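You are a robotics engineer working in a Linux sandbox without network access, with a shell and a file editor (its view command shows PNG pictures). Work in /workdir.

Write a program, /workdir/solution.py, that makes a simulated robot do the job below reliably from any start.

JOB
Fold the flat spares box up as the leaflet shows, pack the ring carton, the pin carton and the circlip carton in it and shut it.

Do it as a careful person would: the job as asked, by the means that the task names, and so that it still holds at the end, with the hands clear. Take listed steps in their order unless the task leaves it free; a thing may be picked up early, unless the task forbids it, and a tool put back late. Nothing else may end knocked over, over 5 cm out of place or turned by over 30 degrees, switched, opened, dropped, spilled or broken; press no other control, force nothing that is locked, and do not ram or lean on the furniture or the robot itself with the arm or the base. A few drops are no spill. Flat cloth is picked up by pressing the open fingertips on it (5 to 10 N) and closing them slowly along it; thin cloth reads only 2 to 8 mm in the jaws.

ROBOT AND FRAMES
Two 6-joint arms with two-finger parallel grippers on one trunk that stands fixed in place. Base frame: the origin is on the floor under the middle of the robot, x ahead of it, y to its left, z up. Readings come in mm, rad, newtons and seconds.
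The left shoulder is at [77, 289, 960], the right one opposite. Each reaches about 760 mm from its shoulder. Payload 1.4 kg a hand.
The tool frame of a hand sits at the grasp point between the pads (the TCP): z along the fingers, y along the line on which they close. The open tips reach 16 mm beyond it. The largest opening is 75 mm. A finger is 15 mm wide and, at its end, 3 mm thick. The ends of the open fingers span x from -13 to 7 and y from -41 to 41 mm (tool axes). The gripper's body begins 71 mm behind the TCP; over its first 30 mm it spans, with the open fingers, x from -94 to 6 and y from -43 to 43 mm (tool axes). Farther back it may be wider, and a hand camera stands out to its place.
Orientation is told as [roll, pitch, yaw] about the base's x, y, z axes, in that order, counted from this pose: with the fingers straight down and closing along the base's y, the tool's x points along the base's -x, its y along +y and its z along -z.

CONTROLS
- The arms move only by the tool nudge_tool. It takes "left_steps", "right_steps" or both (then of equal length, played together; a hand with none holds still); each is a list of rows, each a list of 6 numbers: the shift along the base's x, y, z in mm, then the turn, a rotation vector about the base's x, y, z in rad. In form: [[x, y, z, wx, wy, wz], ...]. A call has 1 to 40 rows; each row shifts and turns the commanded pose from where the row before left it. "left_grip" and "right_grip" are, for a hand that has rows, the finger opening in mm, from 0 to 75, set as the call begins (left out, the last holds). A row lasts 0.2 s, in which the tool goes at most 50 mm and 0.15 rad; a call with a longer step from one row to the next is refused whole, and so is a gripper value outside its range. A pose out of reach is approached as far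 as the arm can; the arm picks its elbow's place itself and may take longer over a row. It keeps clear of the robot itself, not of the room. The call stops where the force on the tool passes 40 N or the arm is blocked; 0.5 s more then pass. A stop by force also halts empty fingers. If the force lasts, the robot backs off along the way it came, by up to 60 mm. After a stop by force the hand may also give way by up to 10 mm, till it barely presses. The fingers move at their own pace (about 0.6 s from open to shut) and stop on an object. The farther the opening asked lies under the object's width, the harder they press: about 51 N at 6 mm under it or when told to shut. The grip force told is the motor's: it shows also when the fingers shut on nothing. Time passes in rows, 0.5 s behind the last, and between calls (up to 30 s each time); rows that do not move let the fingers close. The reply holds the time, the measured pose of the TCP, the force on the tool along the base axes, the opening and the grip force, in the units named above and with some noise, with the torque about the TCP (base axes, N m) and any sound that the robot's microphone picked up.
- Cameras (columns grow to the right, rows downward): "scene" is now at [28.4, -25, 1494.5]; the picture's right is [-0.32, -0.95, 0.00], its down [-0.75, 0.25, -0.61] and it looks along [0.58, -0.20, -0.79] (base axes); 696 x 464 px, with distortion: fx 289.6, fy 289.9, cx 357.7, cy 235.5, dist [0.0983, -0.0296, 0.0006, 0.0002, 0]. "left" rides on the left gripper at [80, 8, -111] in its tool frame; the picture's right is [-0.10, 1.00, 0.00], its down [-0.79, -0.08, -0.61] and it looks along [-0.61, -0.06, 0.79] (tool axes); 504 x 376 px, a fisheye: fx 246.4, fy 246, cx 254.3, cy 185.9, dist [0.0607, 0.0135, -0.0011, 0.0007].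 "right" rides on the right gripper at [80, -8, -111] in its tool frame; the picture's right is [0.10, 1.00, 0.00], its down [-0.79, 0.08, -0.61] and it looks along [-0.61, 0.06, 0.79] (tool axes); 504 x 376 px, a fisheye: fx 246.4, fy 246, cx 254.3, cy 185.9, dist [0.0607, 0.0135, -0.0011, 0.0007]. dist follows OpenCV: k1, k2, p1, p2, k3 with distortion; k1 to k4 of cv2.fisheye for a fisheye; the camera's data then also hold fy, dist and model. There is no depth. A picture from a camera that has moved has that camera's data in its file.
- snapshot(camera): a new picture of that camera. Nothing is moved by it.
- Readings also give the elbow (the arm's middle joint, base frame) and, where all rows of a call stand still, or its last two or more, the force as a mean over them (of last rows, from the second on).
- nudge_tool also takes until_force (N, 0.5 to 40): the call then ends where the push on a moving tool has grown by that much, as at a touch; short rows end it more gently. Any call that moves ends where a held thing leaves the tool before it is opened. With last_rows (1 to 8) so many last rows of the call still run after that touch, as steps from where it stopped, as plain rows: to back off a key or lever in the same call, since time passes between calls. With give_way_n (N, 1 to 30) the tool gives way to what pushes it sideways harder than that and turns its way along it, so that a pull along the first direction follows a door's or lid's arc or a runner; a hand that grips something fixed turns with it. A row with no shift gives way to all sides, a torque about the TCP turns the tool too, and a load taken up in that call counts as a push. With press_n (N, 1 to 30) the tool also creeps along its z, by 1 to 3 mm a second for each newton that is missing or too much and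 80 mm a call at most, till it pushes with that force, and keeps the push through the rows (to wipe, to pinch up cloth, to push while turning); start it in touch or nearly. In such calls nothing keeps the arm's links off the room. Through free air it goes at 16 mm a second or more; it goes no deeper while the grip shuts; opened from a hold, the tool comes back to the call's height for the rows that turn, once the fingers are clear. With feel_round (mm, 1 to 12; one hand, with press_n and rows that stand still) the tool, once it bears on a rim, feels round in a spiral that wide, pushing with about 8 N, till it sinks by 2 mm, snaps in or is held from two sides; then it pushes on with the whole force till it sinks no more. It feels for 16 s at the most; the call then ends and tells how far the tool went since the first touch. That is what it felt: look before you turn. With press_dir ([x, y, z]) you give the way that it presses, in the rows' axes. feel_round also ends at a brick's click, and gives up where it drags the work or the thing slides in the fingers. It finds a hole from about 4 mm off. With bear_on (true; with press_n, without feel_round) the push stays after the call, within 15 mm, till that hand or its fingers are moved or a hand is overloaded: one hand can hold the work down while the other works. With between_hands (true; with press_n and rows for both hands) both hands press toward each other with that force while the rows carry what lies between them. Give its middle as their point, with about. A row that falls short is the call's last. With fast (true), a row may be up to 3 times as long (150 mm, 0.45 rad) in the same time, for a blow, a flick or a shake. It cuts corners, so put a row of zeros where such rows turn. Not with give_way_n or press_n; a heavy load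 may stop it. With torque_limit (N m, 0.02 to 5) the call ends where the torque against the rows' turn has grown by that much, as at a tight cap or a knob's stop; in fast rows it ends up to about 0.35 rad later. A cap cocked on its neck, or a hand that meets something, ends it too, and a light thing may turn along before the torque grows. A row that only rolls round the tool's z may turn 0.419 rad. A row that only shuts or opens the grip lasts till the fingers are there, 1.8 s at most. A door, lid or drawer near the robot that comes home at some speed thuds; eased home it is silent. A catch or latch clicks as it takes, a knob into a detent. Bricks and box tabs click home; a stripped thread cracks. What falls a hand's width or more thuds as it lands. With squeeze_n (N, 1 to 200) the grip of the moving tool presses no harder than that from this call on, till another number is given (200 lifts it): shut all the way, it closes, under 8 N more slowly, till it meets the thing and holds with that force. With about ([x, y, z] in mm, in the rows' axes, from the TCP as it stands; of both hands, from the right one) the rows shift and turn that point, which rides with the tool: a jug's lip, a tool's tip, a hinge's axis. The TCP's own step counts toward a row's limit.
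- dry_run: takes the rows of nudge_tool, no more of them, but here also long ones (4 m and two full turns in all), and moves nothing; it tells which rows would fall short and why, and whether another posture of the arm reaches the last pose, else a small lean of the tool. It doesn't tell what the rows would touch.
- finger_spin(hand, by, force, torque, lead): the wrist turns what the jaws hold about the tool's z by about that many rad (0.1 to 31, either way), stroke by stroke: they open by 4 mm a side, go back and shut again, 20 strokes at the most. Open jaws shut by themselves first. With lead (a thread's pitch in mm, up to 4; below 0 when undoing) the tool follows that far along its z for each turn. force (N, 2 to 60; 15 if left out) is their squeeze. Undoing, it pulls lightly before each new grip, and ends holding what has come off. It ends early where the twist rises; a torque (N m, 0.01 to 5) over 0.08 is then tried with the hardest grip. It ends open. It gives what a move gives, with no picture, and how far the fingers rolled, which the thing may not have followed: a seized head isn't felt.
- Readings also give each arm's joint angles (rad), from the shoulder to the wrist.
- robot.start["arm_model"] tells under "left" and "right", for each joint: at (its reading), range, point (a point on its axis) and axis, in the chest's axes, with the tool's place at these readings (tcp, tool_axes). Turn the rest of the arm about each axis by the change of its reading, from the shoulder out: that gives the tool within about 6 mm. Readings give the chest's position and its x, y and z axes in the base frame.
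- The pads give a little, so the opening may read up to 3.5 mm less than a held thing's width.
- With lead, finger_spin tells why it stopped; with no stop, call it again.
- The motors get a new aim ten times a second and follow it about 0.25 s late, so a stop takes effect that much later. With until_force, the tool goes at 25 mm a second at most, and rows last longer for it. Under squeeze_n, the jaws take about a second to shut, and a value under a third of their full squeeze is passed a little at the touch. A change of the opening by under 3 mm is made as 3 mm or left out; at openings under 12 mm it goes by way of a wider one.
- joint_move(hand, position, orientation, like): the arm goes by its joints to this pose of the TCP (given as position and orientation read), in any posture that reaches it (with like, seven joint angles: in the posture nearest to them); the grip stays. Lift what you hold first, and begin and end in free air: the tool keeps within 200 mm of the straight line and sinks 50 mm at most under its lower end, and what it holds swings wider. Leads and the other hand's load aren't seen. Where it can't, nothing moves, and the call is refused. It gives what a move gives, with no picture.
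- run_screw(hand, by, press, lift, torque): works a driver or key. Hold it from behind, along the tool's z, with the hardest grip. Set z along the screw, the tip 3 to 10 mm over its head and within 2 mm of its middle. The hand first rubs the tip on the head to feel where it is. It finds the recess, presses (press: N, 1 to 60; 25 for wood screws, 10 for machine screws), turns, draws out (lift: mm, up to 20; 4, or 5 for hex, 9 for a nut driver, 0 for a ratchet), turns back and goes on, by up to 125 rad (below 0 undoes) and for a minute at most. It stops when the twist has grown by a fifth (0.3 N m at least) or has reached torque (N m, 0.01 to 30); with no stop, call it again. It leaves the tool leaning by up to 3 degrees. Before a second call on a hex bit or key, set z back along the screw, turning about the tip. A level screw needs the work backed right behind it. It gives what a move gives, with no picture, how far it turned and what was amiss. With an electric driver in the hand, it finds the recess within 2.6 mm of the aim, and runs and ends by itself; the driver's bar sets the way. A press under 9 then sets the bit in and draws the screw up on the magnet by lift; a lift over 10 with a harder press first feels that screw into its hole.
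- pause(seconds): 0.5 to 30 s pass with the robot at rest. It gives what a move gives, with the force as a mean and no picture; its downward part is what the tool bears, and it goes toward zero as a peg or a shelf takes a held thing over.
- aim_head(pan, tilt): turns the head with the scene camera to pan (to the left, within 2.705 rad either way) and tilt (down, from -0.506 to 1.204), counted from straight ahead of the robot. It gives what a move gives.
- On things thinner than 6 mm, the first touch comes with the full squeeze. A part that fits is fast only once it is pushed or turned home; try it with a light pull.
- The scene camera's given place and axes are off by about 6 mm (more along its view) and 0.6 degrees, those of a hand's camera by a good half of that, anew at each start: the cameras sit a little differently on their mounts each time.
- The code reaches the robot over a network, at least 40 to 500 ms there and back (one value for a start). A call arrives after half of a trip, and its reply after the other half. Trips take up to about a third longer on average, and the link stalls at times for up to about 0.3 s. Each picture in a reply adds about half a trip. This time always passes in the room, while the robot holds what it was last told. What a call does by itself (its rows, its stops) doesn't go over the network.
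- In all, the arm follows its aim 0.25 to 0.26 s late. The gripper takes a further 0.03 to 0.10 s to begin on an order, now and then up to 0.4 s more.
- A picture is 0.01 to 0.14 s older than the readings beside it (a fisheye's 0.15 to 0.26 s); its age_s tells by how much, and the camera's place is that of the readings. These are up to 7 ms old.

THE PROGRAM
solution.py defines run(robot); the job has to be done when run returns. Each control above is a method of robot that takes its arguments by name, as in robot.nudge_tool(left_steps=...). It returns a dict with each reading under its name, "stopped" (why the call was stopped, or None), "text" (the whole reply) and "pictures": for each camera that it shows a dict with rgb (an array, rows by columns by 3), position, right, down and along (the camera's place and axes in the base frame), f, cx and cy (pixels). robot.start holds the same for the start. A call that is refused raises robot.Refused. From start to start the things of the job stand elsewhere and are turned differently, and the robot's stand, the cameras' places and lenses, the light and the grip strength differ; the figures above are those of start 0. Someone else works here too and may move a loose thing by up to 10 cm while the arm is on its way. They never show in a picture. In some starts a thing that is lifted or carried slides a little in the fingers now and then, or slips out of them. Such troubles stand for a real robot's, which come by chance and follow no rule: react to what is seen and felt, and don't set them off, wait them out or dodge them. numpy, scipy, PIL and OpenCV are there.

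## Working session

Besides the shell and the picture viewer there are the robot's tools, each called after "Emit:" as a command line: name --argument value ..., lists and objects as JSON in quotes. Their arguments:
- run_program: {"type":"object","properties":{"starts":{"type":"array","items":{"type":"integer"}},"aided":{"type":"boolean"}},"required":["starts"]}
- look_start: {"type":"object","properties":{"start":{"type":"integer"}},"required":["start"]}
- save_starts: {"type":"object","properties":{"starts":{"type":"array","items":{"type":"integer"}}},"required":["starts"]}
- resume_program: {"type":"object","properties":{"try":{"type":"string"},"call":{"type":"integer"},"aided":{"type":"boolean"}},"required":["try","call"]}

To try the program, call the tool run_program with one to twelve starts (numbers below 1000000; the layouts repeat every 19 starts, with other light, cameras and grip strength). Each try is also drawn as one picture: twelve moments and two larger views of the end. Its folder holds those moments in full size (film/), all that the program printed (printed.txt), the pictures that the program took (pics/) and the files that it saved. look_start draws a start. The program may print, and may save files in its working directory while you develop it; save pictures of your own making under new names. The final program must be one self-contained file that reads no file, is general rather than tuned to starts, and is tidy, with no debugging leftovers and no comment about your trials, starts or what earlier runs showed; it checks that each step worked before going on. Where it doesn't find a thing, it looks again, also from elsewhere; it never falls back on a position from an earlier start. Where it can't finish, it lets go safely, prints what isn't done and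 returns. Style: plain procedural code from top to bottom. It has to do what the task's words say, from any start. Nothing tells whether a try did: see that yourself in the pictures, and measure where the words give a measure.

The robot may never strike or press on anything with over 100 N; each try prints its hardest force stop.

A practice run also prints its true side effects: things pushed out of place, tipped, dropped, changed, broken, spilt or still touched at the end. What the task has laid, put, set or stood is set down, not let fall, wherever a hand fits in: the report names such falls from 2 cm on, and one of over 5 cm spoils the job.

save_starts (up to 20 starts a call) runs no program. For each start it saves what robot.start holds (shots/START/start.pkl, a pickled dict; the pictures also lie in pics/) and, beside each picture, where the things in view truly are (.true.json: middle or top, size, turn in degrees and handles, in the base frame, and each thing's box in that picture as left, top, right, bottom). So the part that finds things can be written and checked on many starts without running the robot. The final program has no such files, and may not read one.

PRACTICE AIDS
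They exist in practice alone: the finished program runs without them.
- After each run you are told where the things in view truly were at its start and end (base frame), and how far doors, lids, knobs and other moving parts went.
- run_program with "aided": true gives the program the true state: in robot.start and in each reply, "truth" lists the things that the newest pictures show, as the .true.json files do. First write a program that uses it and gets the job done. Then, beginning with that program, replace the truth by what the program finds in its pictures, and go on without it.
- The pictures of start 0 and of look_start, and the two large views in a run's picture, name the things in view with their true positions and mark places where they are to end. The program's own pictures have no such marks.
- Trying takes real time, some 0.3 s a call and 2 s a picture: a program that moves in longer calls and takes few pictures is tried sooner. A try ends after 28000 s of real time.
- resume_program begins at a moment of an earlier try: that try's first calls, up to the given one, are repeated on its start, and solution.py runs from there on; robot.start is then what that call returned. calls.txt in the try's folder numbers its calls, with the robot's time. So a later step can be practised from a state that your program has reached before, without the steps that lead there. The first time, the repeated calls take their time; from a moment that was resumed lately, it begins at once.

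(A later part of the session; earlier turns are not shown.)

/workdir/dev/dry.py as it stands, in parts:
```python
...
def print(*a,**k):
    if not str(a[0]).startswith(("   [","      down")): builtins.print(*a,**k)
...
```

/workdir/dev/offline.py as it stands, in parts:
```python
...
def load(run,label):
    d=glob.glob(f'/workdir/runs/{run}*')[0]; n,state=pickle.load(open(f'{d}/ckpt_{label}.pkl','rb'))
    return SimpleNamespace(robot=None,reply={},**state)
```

View /workdir/runs/071_start4/film.png

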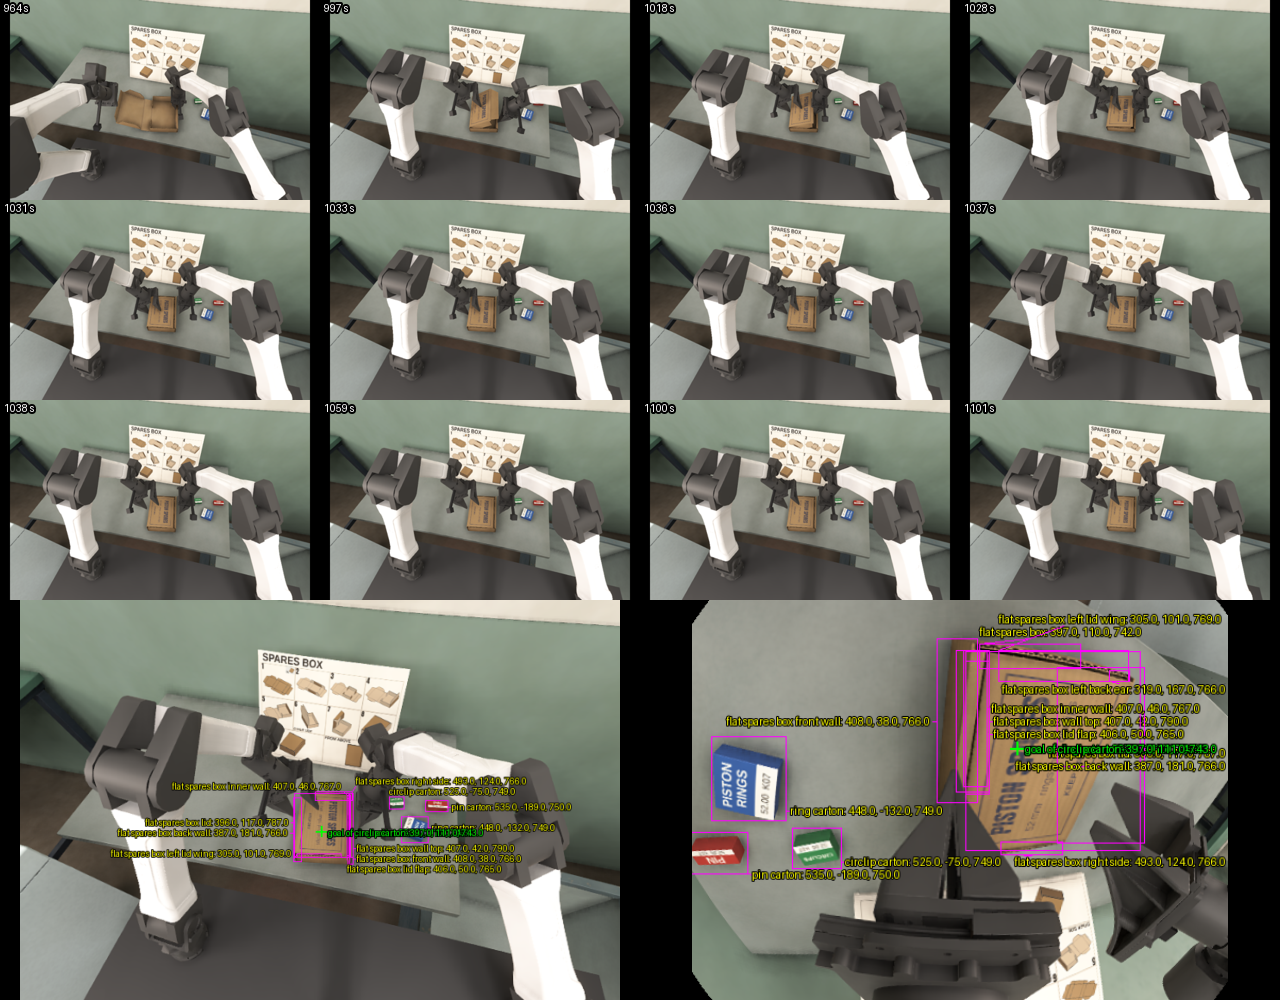

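View /workdir/pics/tops.png

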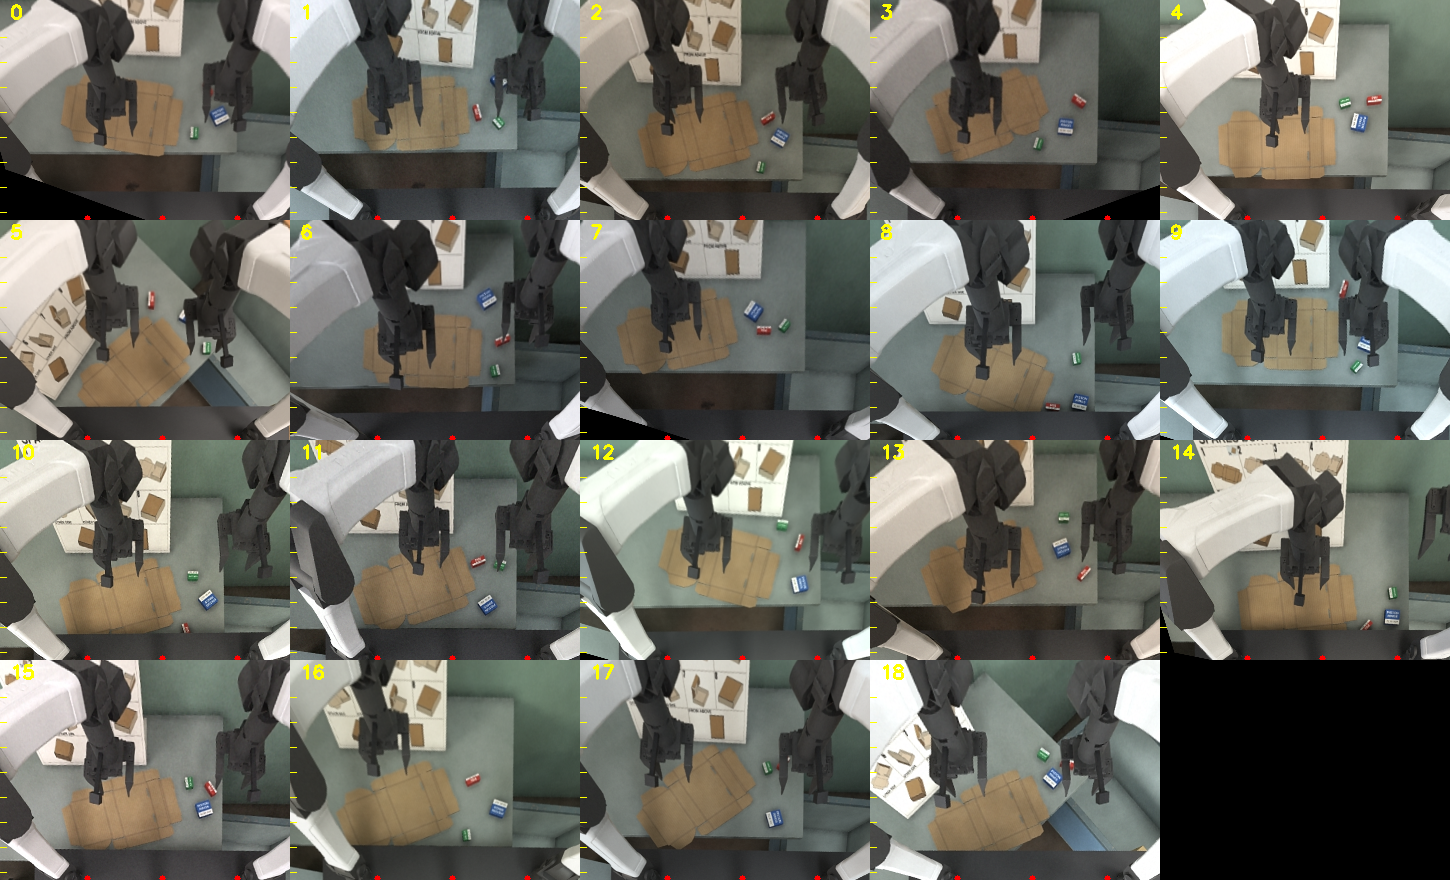

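```bash
cd /workdir && cat src/c_vision.py src/e_survey.py src/z_dev.py dev/offline.py dev/top.py
```

```text
# ---------------------------------------------------------------- seeing the box

SHELF = grid_points(np.linspace(20, 165, 4), np.linspace(-420, 420, 9), [860, 900])


def take_picture(job, name):
    return job.robot.snapshot(camera=name)["pictures"][name]


def colour_maps(picture):
    """Warmth (log of red over blue) and log brightness."""
    rgb = cv2.GaussianBlur(picture["rgb"].astype(np.float32), (0, 0), 0.7) + 6
    return np.log(rgb[..., 0] / rgb[..., 2]), np.log(rgb.mean(2))


def sample(image, pixels, beyond=np.nan):
    pixels = np.asarray(pixels, np.float32)
    flat = pixels.reshape(-1, pixels.shape[-2], 2) if pixels.ndim > 2 else pixels[None]
    if flat.size == 0:
        return np.zeros(pixels.shape[:-1], np.float32)
    values = cv2.remap(image, flat, None, cv2.INTER_LINEAR, borderMode=cv2.BORDER_CONSTANT, borderValue=beyond)
    return values.reshape(pixels.shape[:-1] + image.shape[2:])


def robot_mask(job, name, picture, camera):
    """1 where the robot may hide the scene, or the lens gives no picture."""
    mask = np.zeros(picture["rgb"].shape[:2], np.uint8)
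    shapes = [SHELF] if name == "scene" else []
    for hand in HANDS:
        parts = arm_shapes(job, hand)
        shapes += parts[:3] if hand == name else parts
    for points in shapes:
        points = points[unit(local(camera, points))[:, 2] > (0.3 if name == "scene" else 0.05)]
        if len(points) > 2:
            cv2.fillConvexPoly(mask, cv2.convexHull(project(picture, camera, points).round().astype(np.int32)), 1)
    if name != "scene":
        rows, columns = np.indices(mask.shape)
        mask[np.hypot(columns - picture["cx"], rows - picture["cy"]) > 1.13 * picture["f"]] = 1
    size = 5 if name == "scene" else 9
    return cv2.dilate(mask, np.ones((size, size), np.uint8)).astype(np.float32)


def new_view(job, name, picture):
    camera, slope = camera_state(job, name, picture)
    warmth, light = colour_maps(picture)
    return SimpleNamespace(name=name, picture=picture, camera=camera, slope=slope, warmth=warmth, light=light,
                           mask=robot_mask(job, name, picture, camera), card=None)


def shifted_camera(camera, change):
    return camera[0] + change[:3], turn(change[3:]) @ camera[1]


def visible_edges(view, camera, poses, chosen=None):
    """Where the panels' edges lie in the picture, and whether card or background lies beyond them."""
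    pick = np.arange(len(EDGES.panel)) if chosen is None else np.flatnonzero(chosen[EDGES.panel])
    panel, crease = EDGES.panel[pick], EDGES.crease[pick]
    rots = np.array([p[1] for p in poses])[panel]
    points = np.array([p[0] for p in poses])[panel] + np.einsum("nij,nj->ni", rots, EDGES.at[pick])
    outward = np.einsum("nij,nj->ni", rots, EDGES.normal[pick])
    along = np.cross(rots[..., 2], outward)
    ray = unit(points - camera[0])
    facing = -(ray * rots[..., 2]).sum(1)
    across = unit(np.cross(along, ray))
    across *= np.sign((across * outward).sum(1))[:, None]
    points = points + HALF_CARD * np.where(crease[:, None], across, rots[..., 2] * np.sign(facing)[:, None])
    pixels = project(view.picture, camera, points)
    gradient = np.stack([project(view.picture, camera, points + e) - pixels for e in np.eye(3)], -1)
    normal = unit(np.einsum("nij,nj->ni", gradient, along)[:, ::-1] * [1, -1])
    scale = np.einsum("ni,nij,nj->n", normal, gradient, across)
    normal *= np.sign(scale)[:, None]
    scale = np.maximum(np.abs(scale), 0.05)
    rows = np.arange(len(pick))
    depths = ray_depths(poses, camera[0], points - across * 1.0, 1.0)
    depths[panel, rows] = np.inf
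    distance = np.linalg.norm(points - camera[0], axis=1)
    seen = depths.min(0) > 1 - 5 / distance
    depths = ray_depths(poses, camera[0], points + across * (1.5 + 2.5 / scale)[:, None])
    depths[panel, rows] = np.inf
    backed = np.isfinite(depths.min(0))
    seen &= ~(backed & (crease | (depths.min(0) < 1 + 7 / distance)))
    seen &= (sample(view.mask, pixels, 1.0) < 0.5) & (local(camera, points)[:, 2] > 20)
    seen &= np.abs(facing) * scale * 35 > 3
    return SimpleNamespace(panel=panel[seen], points=points[seen], pixels=pixels[seen], normal=normal[seen],
                           scale=scale[seen], backed=backed[seen],
                           gradient=np.einsum("ni,nij->nj", normal, gradient)[seen])


def card_warmth(view, edges):
    inside = sample(view.warmth, edges.pixels - 5 * edges.normal)
    inside = inside[np.isfinite(inside)]
    return float(np.clip(np.percentile(inside, 75), 0.22, 0.75)) if len(inside) > 10 else 0.45


def edge_strength(view, edges, reach):
    """How much each place along the edges' normals looks like the edge of card."""
    offsets = np.arange(-reach - 2.5, reach + 2.6, 0.5)
    pixels = edges.pixels[:, None] + edges.normal[:, None] * offsets[:, None]
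    warmth, light = sample(view.warmth, pixels), sample(view.light, pixels)
    free = sample(view.mask, pixels, 1.0) < 0.5
    cooler = warmth[:, 3:-7] - warmth[:, 7:-3]
    darker = light[:, 3:-7] - light[:, 7:-3]
    on_card = warmth[:, :-10] > view.card - 0.2
    off_card = warmth[:, 10:] < view.card - 0.17
    silhouette = (np.maximum(cooler, 0) + 0.6 * np.abs(darker)) * np.where(off_card, 1.0, 0.3)
    inner = np.maximum(darker, -0.7 * darker) * np.where(off_card, 0.3, 1.0)
    strength = np.where(edges.backed[:, None], inner, silhouette) * (on_card & free[:, :-10] & free[:, 10:])
    return offsets[5:-5], np.nan_to_num(strength)


def strongest(offsets, strength, spread, least):
    """For each profile the offset of the best peak near its middle, and whether there is one."""
    padded = np.pad(strength, ((0, 0), (2, 2)))
    peaks = (strength >= padded[:, 1:-3]) & (strength >= padded[:, 3:-1]) & (strength > least)
    score = peaks * np.minimum(strength, 0.35) * np.exp(-0.5 * (offsets / spread[:, None]) ** 2)
    best = score.argmax(1)
    rows = np.arange(len(best))
    near = np.stack([padded[rows, best + k] for k in range(5)], 1)
    near = np.maximum(near - 0.5 * near[:, 2:3], 1e-9)
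    return offsets[best] + 0.5 * (near @ np.arange(-2, 3)) / near.sum(1), score[rows, best] > 0.1 * least


def edge_slopes(edges, camera, poses):
    """Pixels by which each edge moves outward for a unit change of box pose, creases and camera pose."""
    g = edges.gradient
    origin, rot = poses[0]
    yaw = unit(rot[:, 0] * [1, 1, 0])
    axes = np.array([yaw, np.cross(EZ, yaw), EZ])
    pivots = np.array([place(pose, p.point) for pose, p in zip(poses[1:], PANELS[1:])])
    creases = np.array([pose[1] @ p.axis for pose, p in zip(poses[1:], PANELS[1:])])
    folds = np.einsum("nkj,nj->nk", np.cross(creases, edges.points[:, None] - pivots), g) * MOVED_BY[edges.panel]
    return np.hstack([g, np.cross(edges.points - origin, g) @ axes.T, folds,
                      -g, -np.cross(edges.points - camera[0], g)])


def fit_box(job, view):
    """Fits the box's edges to one picture. Returns the fit; absorb_fit takes it into the filter."""
    slope = np.vstack([np.eye(len(job.x))[:20], view.slope])
    jitter = [0.3] * 3 + [0.0005 if view.name == "scene" else 0.0012] * 3
    prior = slope @ job.cov @ slope.T + np.diag(np.r_[[1e-12] * 20, np.square(jitter)])
    weight = np.linalg.inv(prior)
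    change, posterior, share, count = np.zeros(26), prior, 0.0, 0
    for shrink in (1.0, 0.7, 0.5, 0.3, 0.18, 0.1, 0.05, 0.0, 0.0):
        state = job.x[:20] + change[:20]
        camera = shifted_camera(view.camera, change[20:])
        poses = panel_poses(box_pose(state), state[FOLDS])
        edges = visible_edges(view, camera, poses)
        if len(edges.panel) < 8:
            break
        view.card = card_warmth(view, edges)
        slopes = edge_slopes(edges, camera, poses)
        noise = np.hypot(0.45, 0.5 * edges.scale)
        doubt = np.sqrt(np.maximum(np.einsum("ni,ij,nj->n", slopes, shrink ** 2 * prior + posterior * (shrink < 1),
                                             slopes), 0))
        spread = np.minimum(np.hypot(doubt, 1.5 * noise), 22)
        found, ok = strongest(*edge_strength(view, edges, np.ceil(2.2 * spread.max())), spread, 0.05)
        step = np.zeros(26)
        for width in (1.5, 1.0, 0.6, 0.4):
            miss = found - slopes @ step
            tolerance = np.hypot(width * np.minimum(doubt, 22), 1.3 * noise)
            trust = ok * np.where(edges.backed, 0.5, 1.0) / (1 + (miss / tolerance) ** 2) ** 2
            trust = trust / (2.0 * np.hypot(noise, 0.25 * shrink * doubt)) ** 2
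            posterior = np.linalg.inv(weight + slopes.T @ (slopes * trust[:, None]))
            step = posterior @ (slopes.T @ (trust * found) - weight @ change)
        change = change + step
        good = ok & (np.abs(found - slopes @ step) < 2.5 * noise)
        count, share = int(good.sum()), good[~edges.backed].sum() / max((~edges.backed).sum(), 1)
    return SimpleNamespace(slope=slope, prior=prior, change=change, posterior=posterior, share=share, count=count)


def absorb_fit(job, fit):
    absorb(job, fit.slope, fit.prior, fit.change, fit.posterior)


def finger_outline(opening):
    """Points on the fingers' outline as their own camera sees it, with the edges' directions and outsides."""
    rows = []
    for side in (1, -1):
        for z in np.arange(13.0, -10, -2):
            back, front = (np.interp(-z, -FINGER[:, 0], FINGER[:, k]) for k in (1, 2))
            thick = 3 + 0.05 * (16 - z) + 0.003 * (16 - z) ** 2
            rows.append([back, side * opening / 2, z, 0.8, 0, 1, 0, -side, 0])
            rows.append([front, side * (opening / 2 + thick), z, -0.08, -side * 0.15, 1, 0, side, 0])
        for y in (1.0, 1.4, 1.8):
            rows.append([6, side * (opening / 2 + y), 16, 0, 1, 0, 0, 0, 1])
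    rows = np.array(rows)
    return rows[:, :3], rows[:, 3:6], rows[:, 6:]


def fit_fingers(job, hand, picture):
    """Finds how the hand's camera sits on its mount from where it sees the open fingers."""
    points, along, away = finger_outline(job.arms[hand].opening)
    light = np.exp(colour_maps(picture)[1])
    slope = np.eye(len(job.x))[ARM[hand]][-6:]
    prior = slope @ job.cov @ slope.T
    weight = np.linalg.inv(prior)
    change = np.zeros(6)
    for spread in (7.0, 5.0, 3.0, 2.0, 1.5, 1.5):
        camera = shifted_camera(camera_mount(job, hand), change)
        pixels = project(picture, camera, points)
        gradient = np.stack([project(picture, camera, points + e) - pixels for e in np.eye(3)], -1)
        normal = unit(np.einsum("nij,nj->ni", gradient, along)[:, ::-1] * [1, -1])
        normal *= np.sign(np.einsum("ni,nij,nj->n", normal, gradient, away))[:, None]
        g = np.einsum("ni,nij->nj", normal, gradient)
        offsets = np.arange(-2.5 * spread - 1, 2.5 * spread + 1.1, 0.5)
        profile = sample(light, pixels[:, None] + normal[:, None] * offsets[:, None])
        rise = (profile[:, 4:] - profile[:, :-4]) / 150 * (profile[:, :-4] < 120)
        found, ok = strongest(offsets[2:-2], np.nan_to_num(rise), np.full(len(points), spread), 0.1)
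        slopes = np.hstack([-g, -np.cross(points - camera[0], g)])
        step = np.zeros(6)
        for tolerance in (spread, spread / 2):
            trust = ok / (1 + ((found - slopes @ step) / tolerance) ** 2) ** 2 / 0.8 ** 2
            posterior = np.linalg.inv(weight + slopes.T @ (slopes * trust[:, None]))
            step = posterior @ (slopes.T @ (trust * found) - weight @ change)
        change = change + step
    share = (ok & (np.abs(found) < 1.2)).mean()
    if share > 0.7:
        absorb(job, slope, prior, change, posterior)
    return share > 0.7


def table_map(view, origin, size, step, image, height):
    """An image of the view laid on the level plane at height; rows run along x and columns along y."""
    x, y = np.meshgrid(origin[0] + step * np.arange(size[0]), origin[1] + step * np.arange(size[1]), indexing="ij")
    points = np.stack([x, y, np.full(x.shape, height)], -1)
    pixels = project(view.picture, view.camera, points)
    seen = (sample(view.mask, pixels, 1.0) < 0.5) & (unit(local(view.camera, points))[..., 2] > 0.35)
    return np.nan_to_num(sample(image, pixels, 0.0)), seen


def find_blank(job, view):
    """Searches the whole table for the flat blank. Returns how well it matches, and x, y and yaw."""
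    step, half = 5.0, 66
    origin = np.array([100.0, -500.0]) - half * step
    size = (140 + 2 * half, 210 + 2 * half)
    warmth, seen = table_map(view, origin, size, step, view.warmth, job.x[2])
    light = table_map(view, origin, size, step, view.light, job.x[2])[0]
    grey = np.median(view.warmth)
    card = np.clip((warmth - grey - 0.22) / 0.1, -1, 1)
    card = np.where(light < np.median(view.light) - 0.45, -1, card) * seen
    best = (-1.0, 0, 0, 0)
    for yaw in np.arange(0, 360, 4) * DEG:
        shape = np.zeros((2 * half + 1,) * 2, np.uint8)
        for panel in PANELS:
            corners = panel.corners @ spin(2, yaw)[:2, :2].T / step + half
            cv2.fillConvexPoly(shape, (corners[:, ::-1] * 16).round().astype(np.int32), 1, shift=4)
        ring = cv2.dilate(shape, np.ones((11, 11), np.uint8)) - shape
        pattern = (shape / shape.sum() - ring / ring.sum()).astype(np.float32) / 2
        _, score, _, (j, i) = cv2.minMaxLoc(cv2.matchTemplate(card.astype(np.float32), pattern, cv2.TM_CCORR))
        best = max(best, (score, *(origin + step * (np.array([i, j]) + half)), yaw))
    return best


# ---------------------------------------------------------------- finding the blank

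def in_box(job, point):
    return place(box_pose(job.x), point)


def box_heading(job, way):
    """Base-frame heading of a level direction of the box frame."""
    return job.x[5] + np.arctan2(way[1], way[0])


def look(job, name):
    """Takes a picture and corrects the filter by the box's edges in it."""
    view = new_view(job, name, take_picture(job, name))
    fit = fit_box(job, view)
    view.good = fit.count >= 25 and fit.share > 0.5
    if view.good:
        absorb_fit(job, fit)
    view.fit = fit
    return view


def aim_head(job, point):
    pan = np.arctan2(point[1], point[0])
    take_reply(job, job.robot.aim_head(pan=float(pan), tilt=1.0))


def locate_blank(job):
    swing(job, {hand: park_pose(hand) for hand in HANDS}, {hand: 75 for hand in HANDS})
    for pan in (0.2, -0.3, 0.7):
        aim_head(job, [1, np.tan(pan)])
        view = new_view(job, "scene", take_picture(job, "scene"))
        score, x, y, yaw = find_blank(job, view)
        if score < 0.5:
            continue
        job.x[[0, 1, 5]] = x, y, wrap(yaw)
        loosen(job, shift=12)
        fit = fit_box(job, view)
        if fit.share > 0.6:
            absorb_fit(job, fit)
            return
    raise Failed("the flat box was not found")


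def view_pose(job, hand, target, distance, heading, lean, lean_heading):
    """The hand's pose from which its camera sees target just clear of the fingertips."""
    rot = hand_rotation(heading, lean, lean_heading)
    eye, axes = camera_mount(job, hand)
    return np.asarray(target) - rot @ (eye + distance * unit(axes @ [0, -0.2, 1])), rot


def calibrate(job, hand):
    """Looks at the flat blank from several postures, which shows the arm's and the camera's errors."""
    middle = in_box(job, [0, 30, 0])
    toward = bearing(hand, middle)
    fingers = 0
    for twist, sideways, distance in ((0, 0, 300), (0.9, 0.3, 260), (-0.9, -0.3, 260), (0, 0, 235)):
        for lean in np.arange(0, 1.0, 0.1):
            tilt = np.hypot(lean, sideways)
            pose = view_pose(job, hand, middle, distance, toward + twist, tilt, toward + np.arctan2(sideways, lean))
            pose[0][2] = max(pose[0][2], job.x[2] + 75)
            if motor_joints(job, hand, *pose)[1] > 0.12:
                swing(job, {hand: pose}, rest=1)
                picture = take_picture(job, hand)
                if fingers < 2:
                    fingers += fit_fingers(job, hand, picture)
                fit = fit_box(job, new_view(job, hand, picture))
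                if fit.share > 0.6:
                    absorb_fit(job, fit)
                break
    swing(job, {hand: park_pose(hand)})


def survey(job):
    locate_blank(job)
    for hand in HANDS:
        calibrate(job, hand)


# ---------------------------------------------------------------- DEV HARNESS
import pickle, copy, base64, time, traceback
np.set_printoptions(precision=1, suppress=True, linewidth=200)
DEV = SimpleNamespace(calls=0, log=[], truth={}, views=[], npic=0)


_out = open('out.txt', 'w')
_print = print


def print(*a, **k):
    _print(*a, file=_out, flush=True)


class Proxy:
    def __init__(self, robot):
        self._r = robot
        self.start = robot.start
        self.Refused = robot.Refused

    def __getattr__(self, name):
        f = getattr(self._r, name)

        def call(**kw):
            DEV.calls += 1
            r = f(**kw)
            if name == 'snapshot':
                DEV.truth = {}
            for t in r.get('truth', []) or []:
                DEV.truth[t['name'].replace('flat spares box ', '')] = t
            DEV.log.append((DEV.calls, name, kw, {k: v for k, v in r.items() if k != 'pictures'}))
            if name != 'snapshot':
                extra = [l for l in r['text'].split('\n') if not l.startswith(('clock', 'left_', 'right_', 'chest', 'head pan', 'left joints', 'right joints', 'stops so far'))]
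                if extra:
                    print('   [%d]' % DEV.calls, ' | '.join(extra)[:260])
            return r
        return call


TRUE_NAMES = ['left side', 'left front ear', 'left back ear', 'right side', 'right front ear', 'right back ear', 'front wall', 'wall top', 'inner wall', 'back wall', 'lid', 'lid flap', 'left lid wing', 'right lid wing']
SHORT = ['s-', 'fe-', 'be-', 's+', 'fe+', 'be+', 'fr', 'rim', 'in', 'bk', 'lid', 'flp', 'w-', 'w+']


def frozen(job):
    return {k: copy.deepcopy(v) for k, v in vars(job).items() if k not in ('robot', 'reply')}


def show(job, label=''):
    t = DEV.truth
    s = '%4d %-14s' % (DEV.calls, label)
    s += ' box %.0f %.0f %.1f y%.1f' % (*job.x[:3], job.x[5] / DEG)
    if 'flat spares box' in t:
        b = t['flat spares box']
        s += ' (%.0f %.0f %.0f y%.0f t%.0f)' % (*b['centre'], b['yaw'], b['tilt'])
    for n, k, a in zip(TRUE_NAMES, SHORT, job.x[FOLDS] / DEG):
        tr = t.get(n, {}).get('now')
        if abs(a) > 1 or (tr and abs(tr) > 1):
            s += ' %s %.0f' % (k, a) + ('/%.0f' % tr if tr is not None else '')
    print(s)


_new_view = new_view


def new_view(job, name, picture):
    ok, buf = cv2.imencode('.png', picture['rgb'])
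    DEV.views.append((DEV.calls, name, {k: v for k, v in picture.items() if k != 'rgb'}, buf, frozen(job), dict(DEV.truth)))
    return _new_view(job, name, picture)


def ckpt(job, label):
    pickle.dump((DEV.calls, frozen(job)), open('ckpt_%s.pkl' % label, 'wb'))
    print('--- %s at call %d, clock %.0f' % (label, DEV.calls, job.reply.get('clock', 0)))


def dev_job(robot):
    robot = Proxy(robot)
    if RESUME is None:
        return new_job(robot), None
    label, blob = RESUME
    DEV.calls, state = pickle.loads(base64.b64decode(blob))
    return SimpleNamespace(robot=robot, reply=robot.start, **state), label


def run(robot):
    job, label = dev_job(robot)
    try:
        for name, step in DEV_STEPS:
            if label is not None and name != label:
                continue
            label = None
            ckpt(job, name)
            step(job)
        ckpt(job, 'end')
    except Exception:
        print(''.join(l for l in traceback.format_exc(limit=-4).splitlines(True) if l.startswith('  File') or not l.startswith(' ')))
        ckpt(job, 'fail')
    finally:
        pickle.dump((DEV.log, DEV.views), open('log.pkl', 'wb'))
"""loads the built solution without running it; make(start) gives a job at the true layout"""
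import sys,pickle,json,glob,os
os.chdir('/tmp'); src=open('/workdir/solution.py').read(); exec(compile(src,'solution.py','exec')); print=_print
def make(s):
    st=pickle.load(open(f'/workdir/shots/{s}/start.pkl','rb')); job=new_job(SimpleNamespace(start=st))
    T={}
    for f in glob.glob(f'/workdir/shots/{s}/**/*.true.json',recursive=True):
        for t in json.load(open(f))['things']: T[t['name']]=t
    b=T['flat spares box']; job.x[[0,1,5]]=*b['centre'][:2],b['yaw']*DEG
    n=unit([1,0,-.25]) if s not in (5,18) else unit([.707,.707,-.25])
    job.leaflet=(n,n@(np.r_[job.x[:2],740]+235*unit(n*[1,1,0])))
    job.obstacles={k:(np.array(t['centre']),np.hypot(*t['size'][:2])/2) for k,t in T.items() if 'carton' in k}
    for h in HANDS: job.arms[h].q=solve_joints(h,*park_pose(h))[0]
    return job
def load(run,label):
    d=glob.glob(f'/workdir/runs/{run}*')[0]; n,state=pickle.load(open(f'{d}/ckpt_{label}.pkl','rb'))
    return SimpleNamespace(robot=None,reply={},**state)
import sys,pickle,json,glob; sys.path.insert(0,'dev')
from lib import *
tiles=[]
for s in range(19):
    st=pickle.load(open(f'shots/{s}/start.pkl','rb')); pic=st['pictures']['scene']; cam=told_pose(pic)
    x,y=np.meshgrid(950-4.0*np.arange(220),650-4.0*np.arange(290),indexing='ij')
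    P=np.stack([x,y,np.full(x.shape,740.)],-1)
    im=sample(pic['rgb'],project(pic,cam,P),0).copy()
    for X in range(100,900,100): cv2.line(im,(0,int((950-X)/4)),(6,int((950-X)/4)),(255,255,0),1)
    for Y in (-300,0,300): cv2.circle(im,(int((650-Y)/4),int((950-60)/4)-4),3,(255,0,0),-1)
    cv2.putText(im,str(s),(10,18),0,.6,(255,255,0),2); tiles.append(im)
tiles.append(tiles[0]*0)
M=np.vstack([np.hstack(tiles[i:i+5]) for i in range(0,20,5)]); cv2.imwrite('pics/tops.png',M[...,::-1])
```

```bash
cd /workdir && cat dev/x9.py dev/y1.py dev/y2.py dev/y3.py; grep -n -A12 "def backears" dev/y5.py; ./p 044 150 | tail -42; cat build.py; du -sh runs
```

```text
def dry(job,hand,poses):
    p,m=chain(hand,job.arms[hand].aim)[:2]; rows=[]
    for a,b in poses: rows.append([*(a-p),*turn_between(m,b)]); p,m=a,b
    return job.robot._r.dry_run(**{hand+'_steps':np.round(rows,5).tolist()})['text']
def probe(job):
    rnd=np.random.default_rng(1); out=[]
    swing(job,{h:park_pose(h) for h in HANDS},{h:75 for h in HANDS})
    hand='right'
    swing(job,{hand:(np.array([380,-50,860.]),hand_rotation(.6,0))})
    while len(out)<500:
        tip=rnd.uniform([150,-250,740],[320,220,860]); t=bearing(hand,tip)
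        rot=hand_rotation(t+rnd.uniform(-1.9,1.9),rnd.uniform(0,.9),t+rnd.uniform(-1.5,1.5)); pos=tip-rot@TIP
        q,room=solve_joints(hand,pos,rot)
        if room<.08: continue
        g=shelf_gaps(arm_balls(hand,q,pos,rot,75)).min()
        if not -20<g<45: continue
        if solve_joints(hand,pos+[110,0,0],rot)[1]<.05: continue
        out.append((hand,q,dry(job,hand,[(pos+[110,0,0],rot),(pos,rot)]),None))
    for k in range(4):
        rot=hand_rotation(-.5+(-1.3,0,1.3,.3)[k],(.2,.5,.3,0)[k]); swing(job,{hand:park_pose(hand)}); swing(job,{'left':at_tip([400,100,800],rot)},{'left':0})
        lb=aimed_balls('left',job.arms['left'].aim,np.zeros(3),0)[0]; n=len(out)
        swing(job,{hand:(np.array([380,-200,860.]),hand_rotation(.4,0))})
        while len(out)<n+90:
            tip=rnd.uniform([260,-100,780],[540,160,860]); t=bearing(hand,tip)
            rot=hand_rotation(t+rnd.uniform(-1.9,1.9),rnd.uniform(0,.9),t+rnd.uniform(-1.5,1.5)); pos=tip-rot@TIP
            q,room=solve_joints(hand,pos,rot)
            if room<.08: continue
            b=arm_balls(hand,q,pos,rot,75)
            if shelf_gaps(b).min()<50 or not -15<arms_gap(b,lb)<50 or solve_joints(hand,pos+[0,-130,0],rot)[1]<.05: continue
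            out.append((hand,q,dry(job,hand,[(pos+[0,-130,0],rot),(pos,rot)]),job.arms['left'].aim.copy()))
    pickle.dump(out,open('dry.pkl','wb'))
    for o in out[:8]: print(o[2][:300])
DEV_STEPS=[('probe',probe)]
exec(open('/workdir/dev/x4.py').read()) if False else None
def brute(job):
    p=job.plan; here=tipbox(job,p.hand,p.tip); print(here)
    for F in (12,16,20,25):
        here=tipbox(job,p.hand,p.tip)
        go(job,p,[0,here[1],here[2]-2],[0,0,-F])
    for k in range(3):
        for dv,fv in ((-8,-6),(8,4)):
            here=tipbox(job,p.hand,p.tip)
            go(job,p,[0,here[1]+dv,here[2]-2],[0,fv,-22])
DEV_STEPS=[('brute',brute)]
def snap(job,*names):
    for n in names: take_picture(job,n)
def hardfold(job):
    known(job)
    for s in (1,-1):
        name='side'+TAG[s]; now=fold(job,name); fe,be='front ear'+TAG[s],'back ear'+TAG[s]
        K=lambda a,e:{name:a,fe:e*DEG,be:e*DEG}
        play_stroke(job,SimpleNamespace(panel=name,keys=[K(now,0),K(134*DEG,0),K(147*DEG,-6),K(160*DEG,-12)],pushes=[2,3.4,11,12],spots=[np.array([s*144.6,v]) for v in (0,-45,45)],outward=s*EX,depth=11,by_tip=0,stride=18,thrust=1,extra=5,back=.25,support='floor'))
def ears(job):
    for end,sv in (('front',-1),('back',1)):
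        for s in (-1,1):
            name=end+' ear'+TAG[s]; wall='side'+TAG[s]; top=142*DEG
            for k in range(2):
                w=fold(job,wall); now=fold(job,name)
                keys=[{name:now,wall:w},{name:max(30*DEG,now+10*DEG),wall:min(w,92*DEG)},{name:max(90*DEG,now+25*DEG),wall:min(w,91*DEG)},{name:top,wall:min(w,88*DEG)}]
                play_stroke(job,SimpleNamespace(panel=name,keys=keys,pushes=[.9,1.3,1.2,1],spots=[np.array([s*141,sv*(68.3+46)])],outward=s*EX,depth=30,by_tip=3,stride=24,thrust=0,extra=2,back=.4,support='floor'))
                if fold(job,name)>72*DEG: break
                top+=5*DEG
VERBOSE=True
DEV_STEPS=[('hard',hardfold),('ears',ears)]
def rim(job):
    h='right'; rot=job.plan.rot; p=SimpleNamespace(hand=h,rot=rot,tip=lowest_point(rot))
    travel(job,h,at_tip(in_box(job,[0,-67,75]),rot,p.tip),0); glance(job,h)
    go(job,p,[0,-67,56],[0,0,0])
    for F in (2,6,12,20,28,0): go(job,p,[0,-67,50],[0,0,-F]); wait(job,1)
    go(job,p,[0,-67,90],[0,0,0]); glance(job,h)
DEV_STEPS=[('rim',rim)]
98:def backears(job):
99-    known(job)
100-    for s in (-1, 1):
101-        name = 'back ear' + TAG[s]; now = fold(job, name)
102-        play_stroke(job, SimpleNamespace(panel=name, keys=[{name: now}, {name: 110 * DEG}, {name: 155 * DEG}], pushes=[.4, .9, 1], spots=[np.array([s * 141, 68.3 + 42])], outward=s * EX, depth=20, by_tip=0, stride=24, thrust=0, extra=1.2, back=.2, support='floor'))
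103-def shift_box(job, x, y, yaw):
104-    park(job, 'left')
105-    options = []
106-    def stages(n): return [folded(job, dict(zip(('x', 'y', 'yaw'), p))) for p in np.linspace(job.x[[0, 1, 5]], [x, y, yaw], n)]
107-    for u in (-40, 0, 40):
108-        frames = grip_frames(np.array([u, -96.]), -EY, np.arange(-40, 41, 10)); frames = frames[0] + 3 * EZ, frames[1]
109-        positions, rots = grip_path(stages(4), 'front', frames)
110-        for hand in HANDS[1:]:
== 044_start4
--- rim at call 307, clock 665
 309 r 0.95/127 box 378 128 741.5 y0.7 (371 135 y2) s- 88 fe- 90 be- 75 s+ 88 fe+ 90 be+ 78 fr 90 rim 75 in 104
     aim [  0. -67.  56.] F [0. 0. 0.] at [  1.2 -68.4  55.4] s- 88 fe- 90 be- 75 s+ 88 fe+ 90 be+ 78 fr 90 rim 75 in 104
     aim [  0. -67.  50.] F [ 0. -0. -2.] at [  1.3 -67.7  51.7] s- 89 fe- 90 be- 75 s+ 89 fe+ 90 be+ 78 fr 90 rim 76 in 103
   [313] heard: click, click
     aim [  0. -67.  50.] F [-0. -0. -6.] at [  1.  -68.   49.9] s- 89 fe- 90 be- 75 s+ 89 fe+ 90 be+ 78 fr 90 rim 80 in 98
     aim [  0. -67.  50.] F [ -0.  -0. -12.] at [  1.3 -67.9  48.9] s- 89 fe- 90 be- 75 s+ 89 fe+ 90 be+ 78 fr 90 rim 80 in 98
     aim [  0. -67.  50.] F [ -0.  -0. -20.] at [  1.4 -67.5  48.3] s- 89 fe- 90 be- 75 s+ 89 fe+ 90 be+ 78 fr 90 rim 80 in 98
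     aim [  0. -67.  50.] F [  0.  -0. -28.] at [ -0.  -68.7  45.1] s- 89 fe- 90 be- 75 s+ 89 fe+ 90 be+ 78 fr 90 rim 81 in 98
     aim [  0. -67.  50.] F [0. 0. 0.] at [  0.7 -68.4  54.4] s- 89 fe- 90 be- 75 s+ 89 fe+ 90 be+ 78 fr 90 rim 81 in 98
     aim [  0. -67.  90.] F [0. 0. 0.] at [  1.5 -69.1  90.1] s- 89 fe- 90 be- 75 s+ 89 fe+ 90 be+ 78 fr 90 rim 81 in 98
 324 r 0.97/135 box 378 128 741.5 y0.4 (371 135 y2) s- 89 fe- 90 be- 75 s+ 89 fe+ 90 be+ 78 fr 90 rim 81 in 98
--- end at call 324, clock 689
#!/usr/bin/env python3
"""build.py EXPERIMENT [RUN LABEL]: joins src/*.py and a dev script into solution.py"""
import sys,glob,base64,pickle
parts=[f for f in sorted(glob.glob('/workdir/src/[a-y]_*.py'))]
s=''.join(open(f).read() for f in parts)
if sys.argv[1]!='final':
    res='None'
    if len(sys.argv)>2:
        d=sorted(glob.glob('/workdir/runs/'+(sys.argv[2] if '_' in sys.argv[2] else '%03d_*'%int(sys.argv[2]))))[0]
        b=open(f'{d}/ckpt_{sys.argv[3]}.pkl','rb').read()
        res=repr((sys.argv[4] if len(sys.argv)>4 else sys.argv[3],base64.b64encode(b).decode())); print('resume',d.split('/')[-1],'call',pickle.loads(b)[0])
    s+='\n\nRESUME = '+res+'\n'+open('/workdir/src/z_dev.py').read()+open('/workdir/dev/common.py').read()+'\n\n'+open(f'/workdir/dev/{sys.argv[1]}.py').read()
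open('/workdir/solution.py','w').write(s.rstrip()+'\n')
compile(s,'solution.py','exec')
import os,builtins,dis,types
os.makedirs('/tmp/chk',exist_ok=True); os.chdir('/tmp/chk'); g={'__name__':'x'}; code=compile(s,'solution.py','exec'); exec(code,g)
def names(c):
    for i in dis.get_instructions(c):
        if i.opname=='LOAD_GLOBAL' and i.argval not in g and not hasattr(builtins,i.argval): print('UNDEFINED',i.argval,'in',c.co_name)
    for k in c.co_consts:
        if isinstance(k,types.CodeType): names(k)
names(code)
851M	runs
```

```bash
cd /workdir && for r in 040 041 042 043; do echo $r; ./p $r 175 | grep -v ' of [0-9]* off' | sed -e 's/be- [0-9]* //; s/be+ [0-9]* //' | tail -19; done; df -h /workdir | tail -1; nproc; free -g | head -2
```

```text
040
== 040_start4
--- roll at call 260, clock 573
   plan right cost 0.03 total 1.20 at 0 z [ 13.  -0. -99.] x [-99.  -0. -13.] hold [ 0. 40.] [ 21. -64. -74.]
 265 r 0.94/109 box 379 126 741.5 y1.4 (372 135 y2) s- 77 fe- 75 s+ 74 fe+ 75 fr 28
     aim [  5.8 -26.8  60.8] F [ -0.  -1. -10.] at [  7.1 -25.8  61.2] s- 76 fe- 127 s+ 76 fe+ 127 fr 97 rim 56 in 14
--- capture at call 280, clock 604
   plan left cost 0.19 total 0.59 at [-144.6   50. ] z [  0. -47. -88.] x [  0.  88. -47.] hold [0, 0] [0. 0. 0.]
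 283 l 0.97/145 box 381 126 741.2 y1.2 (372 135 y2) s- 77 fe- 129 s+ 77 fe+ 129 fr 96 rim 59 in 14
      held s- 84 fe- 132 s+ 84 fe+ 133 fr 93 rim 72 in 12
 293 l 0.98/138 box 382 126 741.3 y-1.0 (377 135 y-2) s- 84 fe- 132 s+ 84 fe+ 133 fr 93 rim 73 in 12
   plan left cost 0.09 total 7.86 at [144.6  50. ] z [  0. -24. -97.] x [-87.  49. -12.] hold [0, 0] [0. 0. 0.]
 295 l 0.81/137 box 384 124 741.4 y-2.3 (377 135 y-2) s- 85 fe- 132 s+ 85 fe+ 133 fr 93 rim 74 in 12
      held s- 92 fe- 126 s+ 92 fe+ 98 fr 91 rim 84 in 12
 300 l 0.83/120 box 386 124 741.4 y-0.9 (375 135 y-1) s- 92 fe- 125 s+ 91 fe+ 95 fr 91 rim 84 in 12
--- end at call 302, clock 646
041
    [  6.7 -28.6  50.5] s- 90 fe- 140 s+ 90 fe+ 140 fr 92 rim 80 in 11
     aim [  6.7 -28.6  51. ] F [-0.  0. -8.] at [  6.8 -29.4  46.3] s- 90 fe- 140 s+ 90 fe+ 140 fr 92 rim 81 in 10
         [  6.8 -29.4  46.4] s- 90 fe- 140 s+ 90 fe+ 140 fr 92 rim 81 in 10
     aim [  6.8 -29.4  46.9] F [-0.  0. -4.] at [  7.  -30.2  47.4] s- 91 fe- 102 s+ 89 fe+ 138 fr 91 rim 82 in 10
         [  6.9 -30.5  47.8] s- 91 fe- 91 s+ 89 fe+ 137 fr 91 rim 82 in 10
     aim [  6.9 -30.5  48.3] F [-0.  0. -2.] at [  7.2 -30.6  48.8] s- 91 fe- 90 s+ 88 fe+ 133 fr 90 rim 82 in 8
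         [  7.2 -30.7  49.3] s- 90 fe- 90 s+ 87 fe+ 131 fr 90 rim 81 in 8
     aim [  7.2 -30.7  49.8] F [0. 0. 0.] at [  7.8 -31.4  53.6] s- 90 fe- 90 s+ 84 fe+ 118 fr 90 rim 76 in 7
         [  7.4 -31.2  54. ] s- 90 fe- 90 s+ 83 fe+ 118 fr 90 rim 75 in 7
     aim [  7.4 -31.2  54.5] F [ 0. -0.  2.] at [  8.1 -33.8  63.3] s- 88 fe- 90 s+ 80 fe+ 106 fr 90 rim 63 in 5
         [  7.8 -34.3  64.4] s- 88 fe- 90 s+ 80 fe+ 105 fr 90 rim 62 in 4
--- finish at call 296, clock 680
     aim [  0.  -32.5  50.1] F [-0.  0. -7.] at [  6.1 -31.3  48.5] s- 89 fe- 90 s+ 88 fe+ 106 fr 90 rim 81 in 9
     aim [  0.  -33.1  41.7] F [ 0.  -1.8 -6.8] at [  6.5 -33.6  37.1] s- 90 fe- 90 s+ 90 fe+ 93 fr 90 rim 97 in 12
     aim [  0.  -35.8  33.8] F [ 0.  -3.5 -6.1] at [  7.9 -36.   34.1] s- 90 fe- 90 s+ 90 fe+ 92 fr 90 rim 98 in 15
     aim [  0.  -40.5  26.9] F [-0.  -4.9 -4.9] at [  8.5 -38.1  30.1] s- 90 fe- 90 s+ 90 fe+ 90 fr 90 rim 98 in 22
     aim [  0.  -46.8  21.4] F [ 0.  -6.1 -3.5] at [  7.1 -50.4  17.7] s- 90 fe- 90 s+ 90 fe+ 90 fr 90 rim 98 in 58
     aim [  0.  -54.3  17.7] F [-0.  -6.8 -1.8] at [  8.7 -52.5  18.5] s- 90 fe- 90 s+ 90 fe+ 90 fr 90 rim 98 in 60
--- end at call 304, clock 690
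042
    press aim [  0. -32.  53.] F [  0.  -3. -14.] at [  5.4 -36.1  49.9] s- 86 fe- 97 s+ 86 fr 90 rim 75 in 12
    [  5.4 -39.5  44.4] s- 89 fe- 91 s+ 90 fr 85 rim 89 in 12
    [  5.5 -40.4  43.4] s- 89 fe- 90 s+ 90 fr 84 rim 92 in 11
    ease aim [  0.  -35.   47.4] F [0. 0. 0.] at [  5.9 -38.1  52.1] s- 88 fe- 89 s+ 88 fr 85 rim 83 in 6
         [  6.2 -37.9  53.1] s- 88 fe- 89 s+ 88 fr 85 rim 81 in 6
    press aim [  0.  -32.   50.1] F [  0.  -3. -14.] at [  3.5 -43.6  20.4] s- 90 fe- 90 s+ 90 fr 88 rim 98 in 53
--- finish at call 291, clock 642
     aim [  0.  -35.8  33.8] F [ 0.  -3.5 -6.1] at [ -2.9 -46.   10.4] s- 90 fe- 90 s+ 90 fr 89 rim 95 in 60
     aim [  0.  -40.5  26.9] F [-0.  -4.9 -4.9] at [ -3.  -49.4  13.1] s- 90 fe- 90 s+ 90 fr 89 rim 96 in 63
     aim [  0.  -46.8  21.4] F [ 0.  -6.1 -3.5] at [ -3.6 -48.5  13.1] s- 90 fe- 90 s+ 90 fr 89 rim 96 in 63
   grip 50 50.2 1.4 [ -2.4 -66.9  22.9] s- 89 fe- 89 s+ 89 fr 87 rim 87 in 51
   grip 35 35.5 0.4 [ -1.9 -61.1  27.3] s- 89 fe- 89 s+ 89 fr 87 rim 87 in 52
   [297] stopped in row 4 (right hand): the held thing left the tool; the commanded pose is now the measured one
   grip 22 21.6 2.2 [ -1.1 -60.4  27.4] s- 89 fe- 90 s+ 89 fr 88 rim 92 in 59
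   grip 14 16.8 18.1 [ -1.7 -61.5  26.6] s- 90 fe- 90 s+ 90 fr 89 rim 95 in 64
   grip 0 16.8 26.4 [ -1.7 -61.5  26.6] s- 90 fe- 90 s+ 90 fr 89 rim 95 in 65
 302 r 0.84/126 box 379 126 741.4 y1.9 (372 134 y2) s- 81 fe- 82 s+ 76 fr 56 rim 56 in 36
 305 r 0.78/169 box 378 126 741.5 y0.5 (372 134 y2) s- 81 fe- 82 s+ 76 fr 56 rim 56 in 36
--- end at call 308, clock 665
043
== 043_start4
--- finish at call 291, clock 642
     aim [  0. -46.   4.] F [ 0. -4. -5.] at [ -0.7 -45.6   3.6] s- 90 fe- 90 s+ 90 fr 89 rim 95 in 64
     aim [  0. -46.   3.] F [ 0. -4. -4.] at [ -2.1 -46.6   1.4] s- 90 fe- 90 s+ 90 fr 89 rim 95 in 64
   grip 30 36.5 1.1 [ -0.8 -59.9   2.2] s- 90 fe- 90 s+ 90 fr 89 rim 95 in 60
   grip 0 23.5 15.0 [ -1.4 -58.7   0.2] s- 90 fe- 90 s+ 90 fr 89 rim 90 in 72
   grip 0 8.6 18.4 [ -1.4 -66.4   0.2] s- 88 fe- 90 s+ 88 fr 90 rim 71 in 109
   grip 0 8.6 32.3 [ -1.8 -66.    0.3] s- 88 fe- 90 s+ 88 fr 90 rim 71 in 109
   grip 0 8.4 55.0 [ -1.7 -66.3   0.3] s- 88 fe- 90 s+ 88 fr 90 rim 71 in 109
 301 r 0.98/81 box 379 126 741.4 y0.8 (372 134 y2) s- 88 fe- 90 s+ 88 fr 90 rim 75 in 104
 304 r 0.97/132 box 379 128 741.5 y0.7 (371 135 y2) s- 88 fe- 90 s+ 88 fr 90 rim 75 in 104
--- end at call 307, clock 665
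/dev/vda        252G  2.3G   79G   3% /
2
               total        used        free      shared  buff/cache   available
Mem:               3           0           3           0           0           3
```

```bash
cd /workdir && ls shots/18 shots/18/pics && python3 - <<'E'
import json,glob
names=set()
for s in range(19):
    for f in glob.glob(f'shots/{s}/**/*.true.json',recursive=True):
        for t in json.load(open(f))['things']: names.add(t['name'])
print(names)
for f in glob.glob(f'shots/18/**/*scene.true.json',recursive=True):
    j=json.load(open(f)); print({k:v for k,v in j.items() if k!='things'})
    for t in j['things']:
        if 'spares box' not in t['name']: print(t)
E
python3 - <<'E'
import cv2,numpy as np
ims=[cv2.imread(f'/workdir/shots/{s}/pics/000_scene.png') for s in (5,18,14,3)]
cv2.imwrite('/workdir/pics/m.png',np.vstack([np.hstack(ims[:2]),np.hstack(ims[2:])]))
E
```

```text
shots/18:
pics
start.pkl

shots/18/pics:
000_left.json
000_left.png
000_left.true.json
000_right.json
000_right.png
000_right.true.json
000_scene.json
000_scene.png
000_scene.true.json
{'flat spares box left side', 'ring carton', 'flat spares box lid', 'flat spares box left front ear', 'flat spares box right lid wing', 'flat spares box left lid wing', 'flat spares box', 'flat spares box wall top', 'pin carton', 'flat spares box right back ear', 'flat spares box right front ear', 'circlip carton', 'flat spares box inside', 'flat spares box front wall', 'flat spares box lid flap', 'flat spares box back wall', 'flat spares box right side', 'flat spares box inner wall', 'flat spares box left back ear'}
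{'time_s': 0.0}
{'name': 'ring carton', 'centre': [473.0, -67.0, 749.0], 'size': [56.0, 56.0, 18.0], 'yaw': -132.0, 'tilt': 0, 'foot_top_z': [740.0, 758.0], 'box': [408, 207, 433, 230]}
{'name': 'pin carton', 'centre': [530.0, -124.0, 750.0], 'size': [54.0, 22.0, 20.0], 'yaw': 74.0, 'tilt': 0, 'foot_top_z': [740.0, 760.0], 'box': [431, 202, 450, 214]}
{'name': 'circlip carton', 'centre': [567.0, -29.0, 749.0], 'size': [40.0, 30.0, 18.0], 'yaw': 55.0, 'tilt': 0, 'foot_top_z': [740.0, 758.0], 'box': [406, 185, 422, 200]}
```

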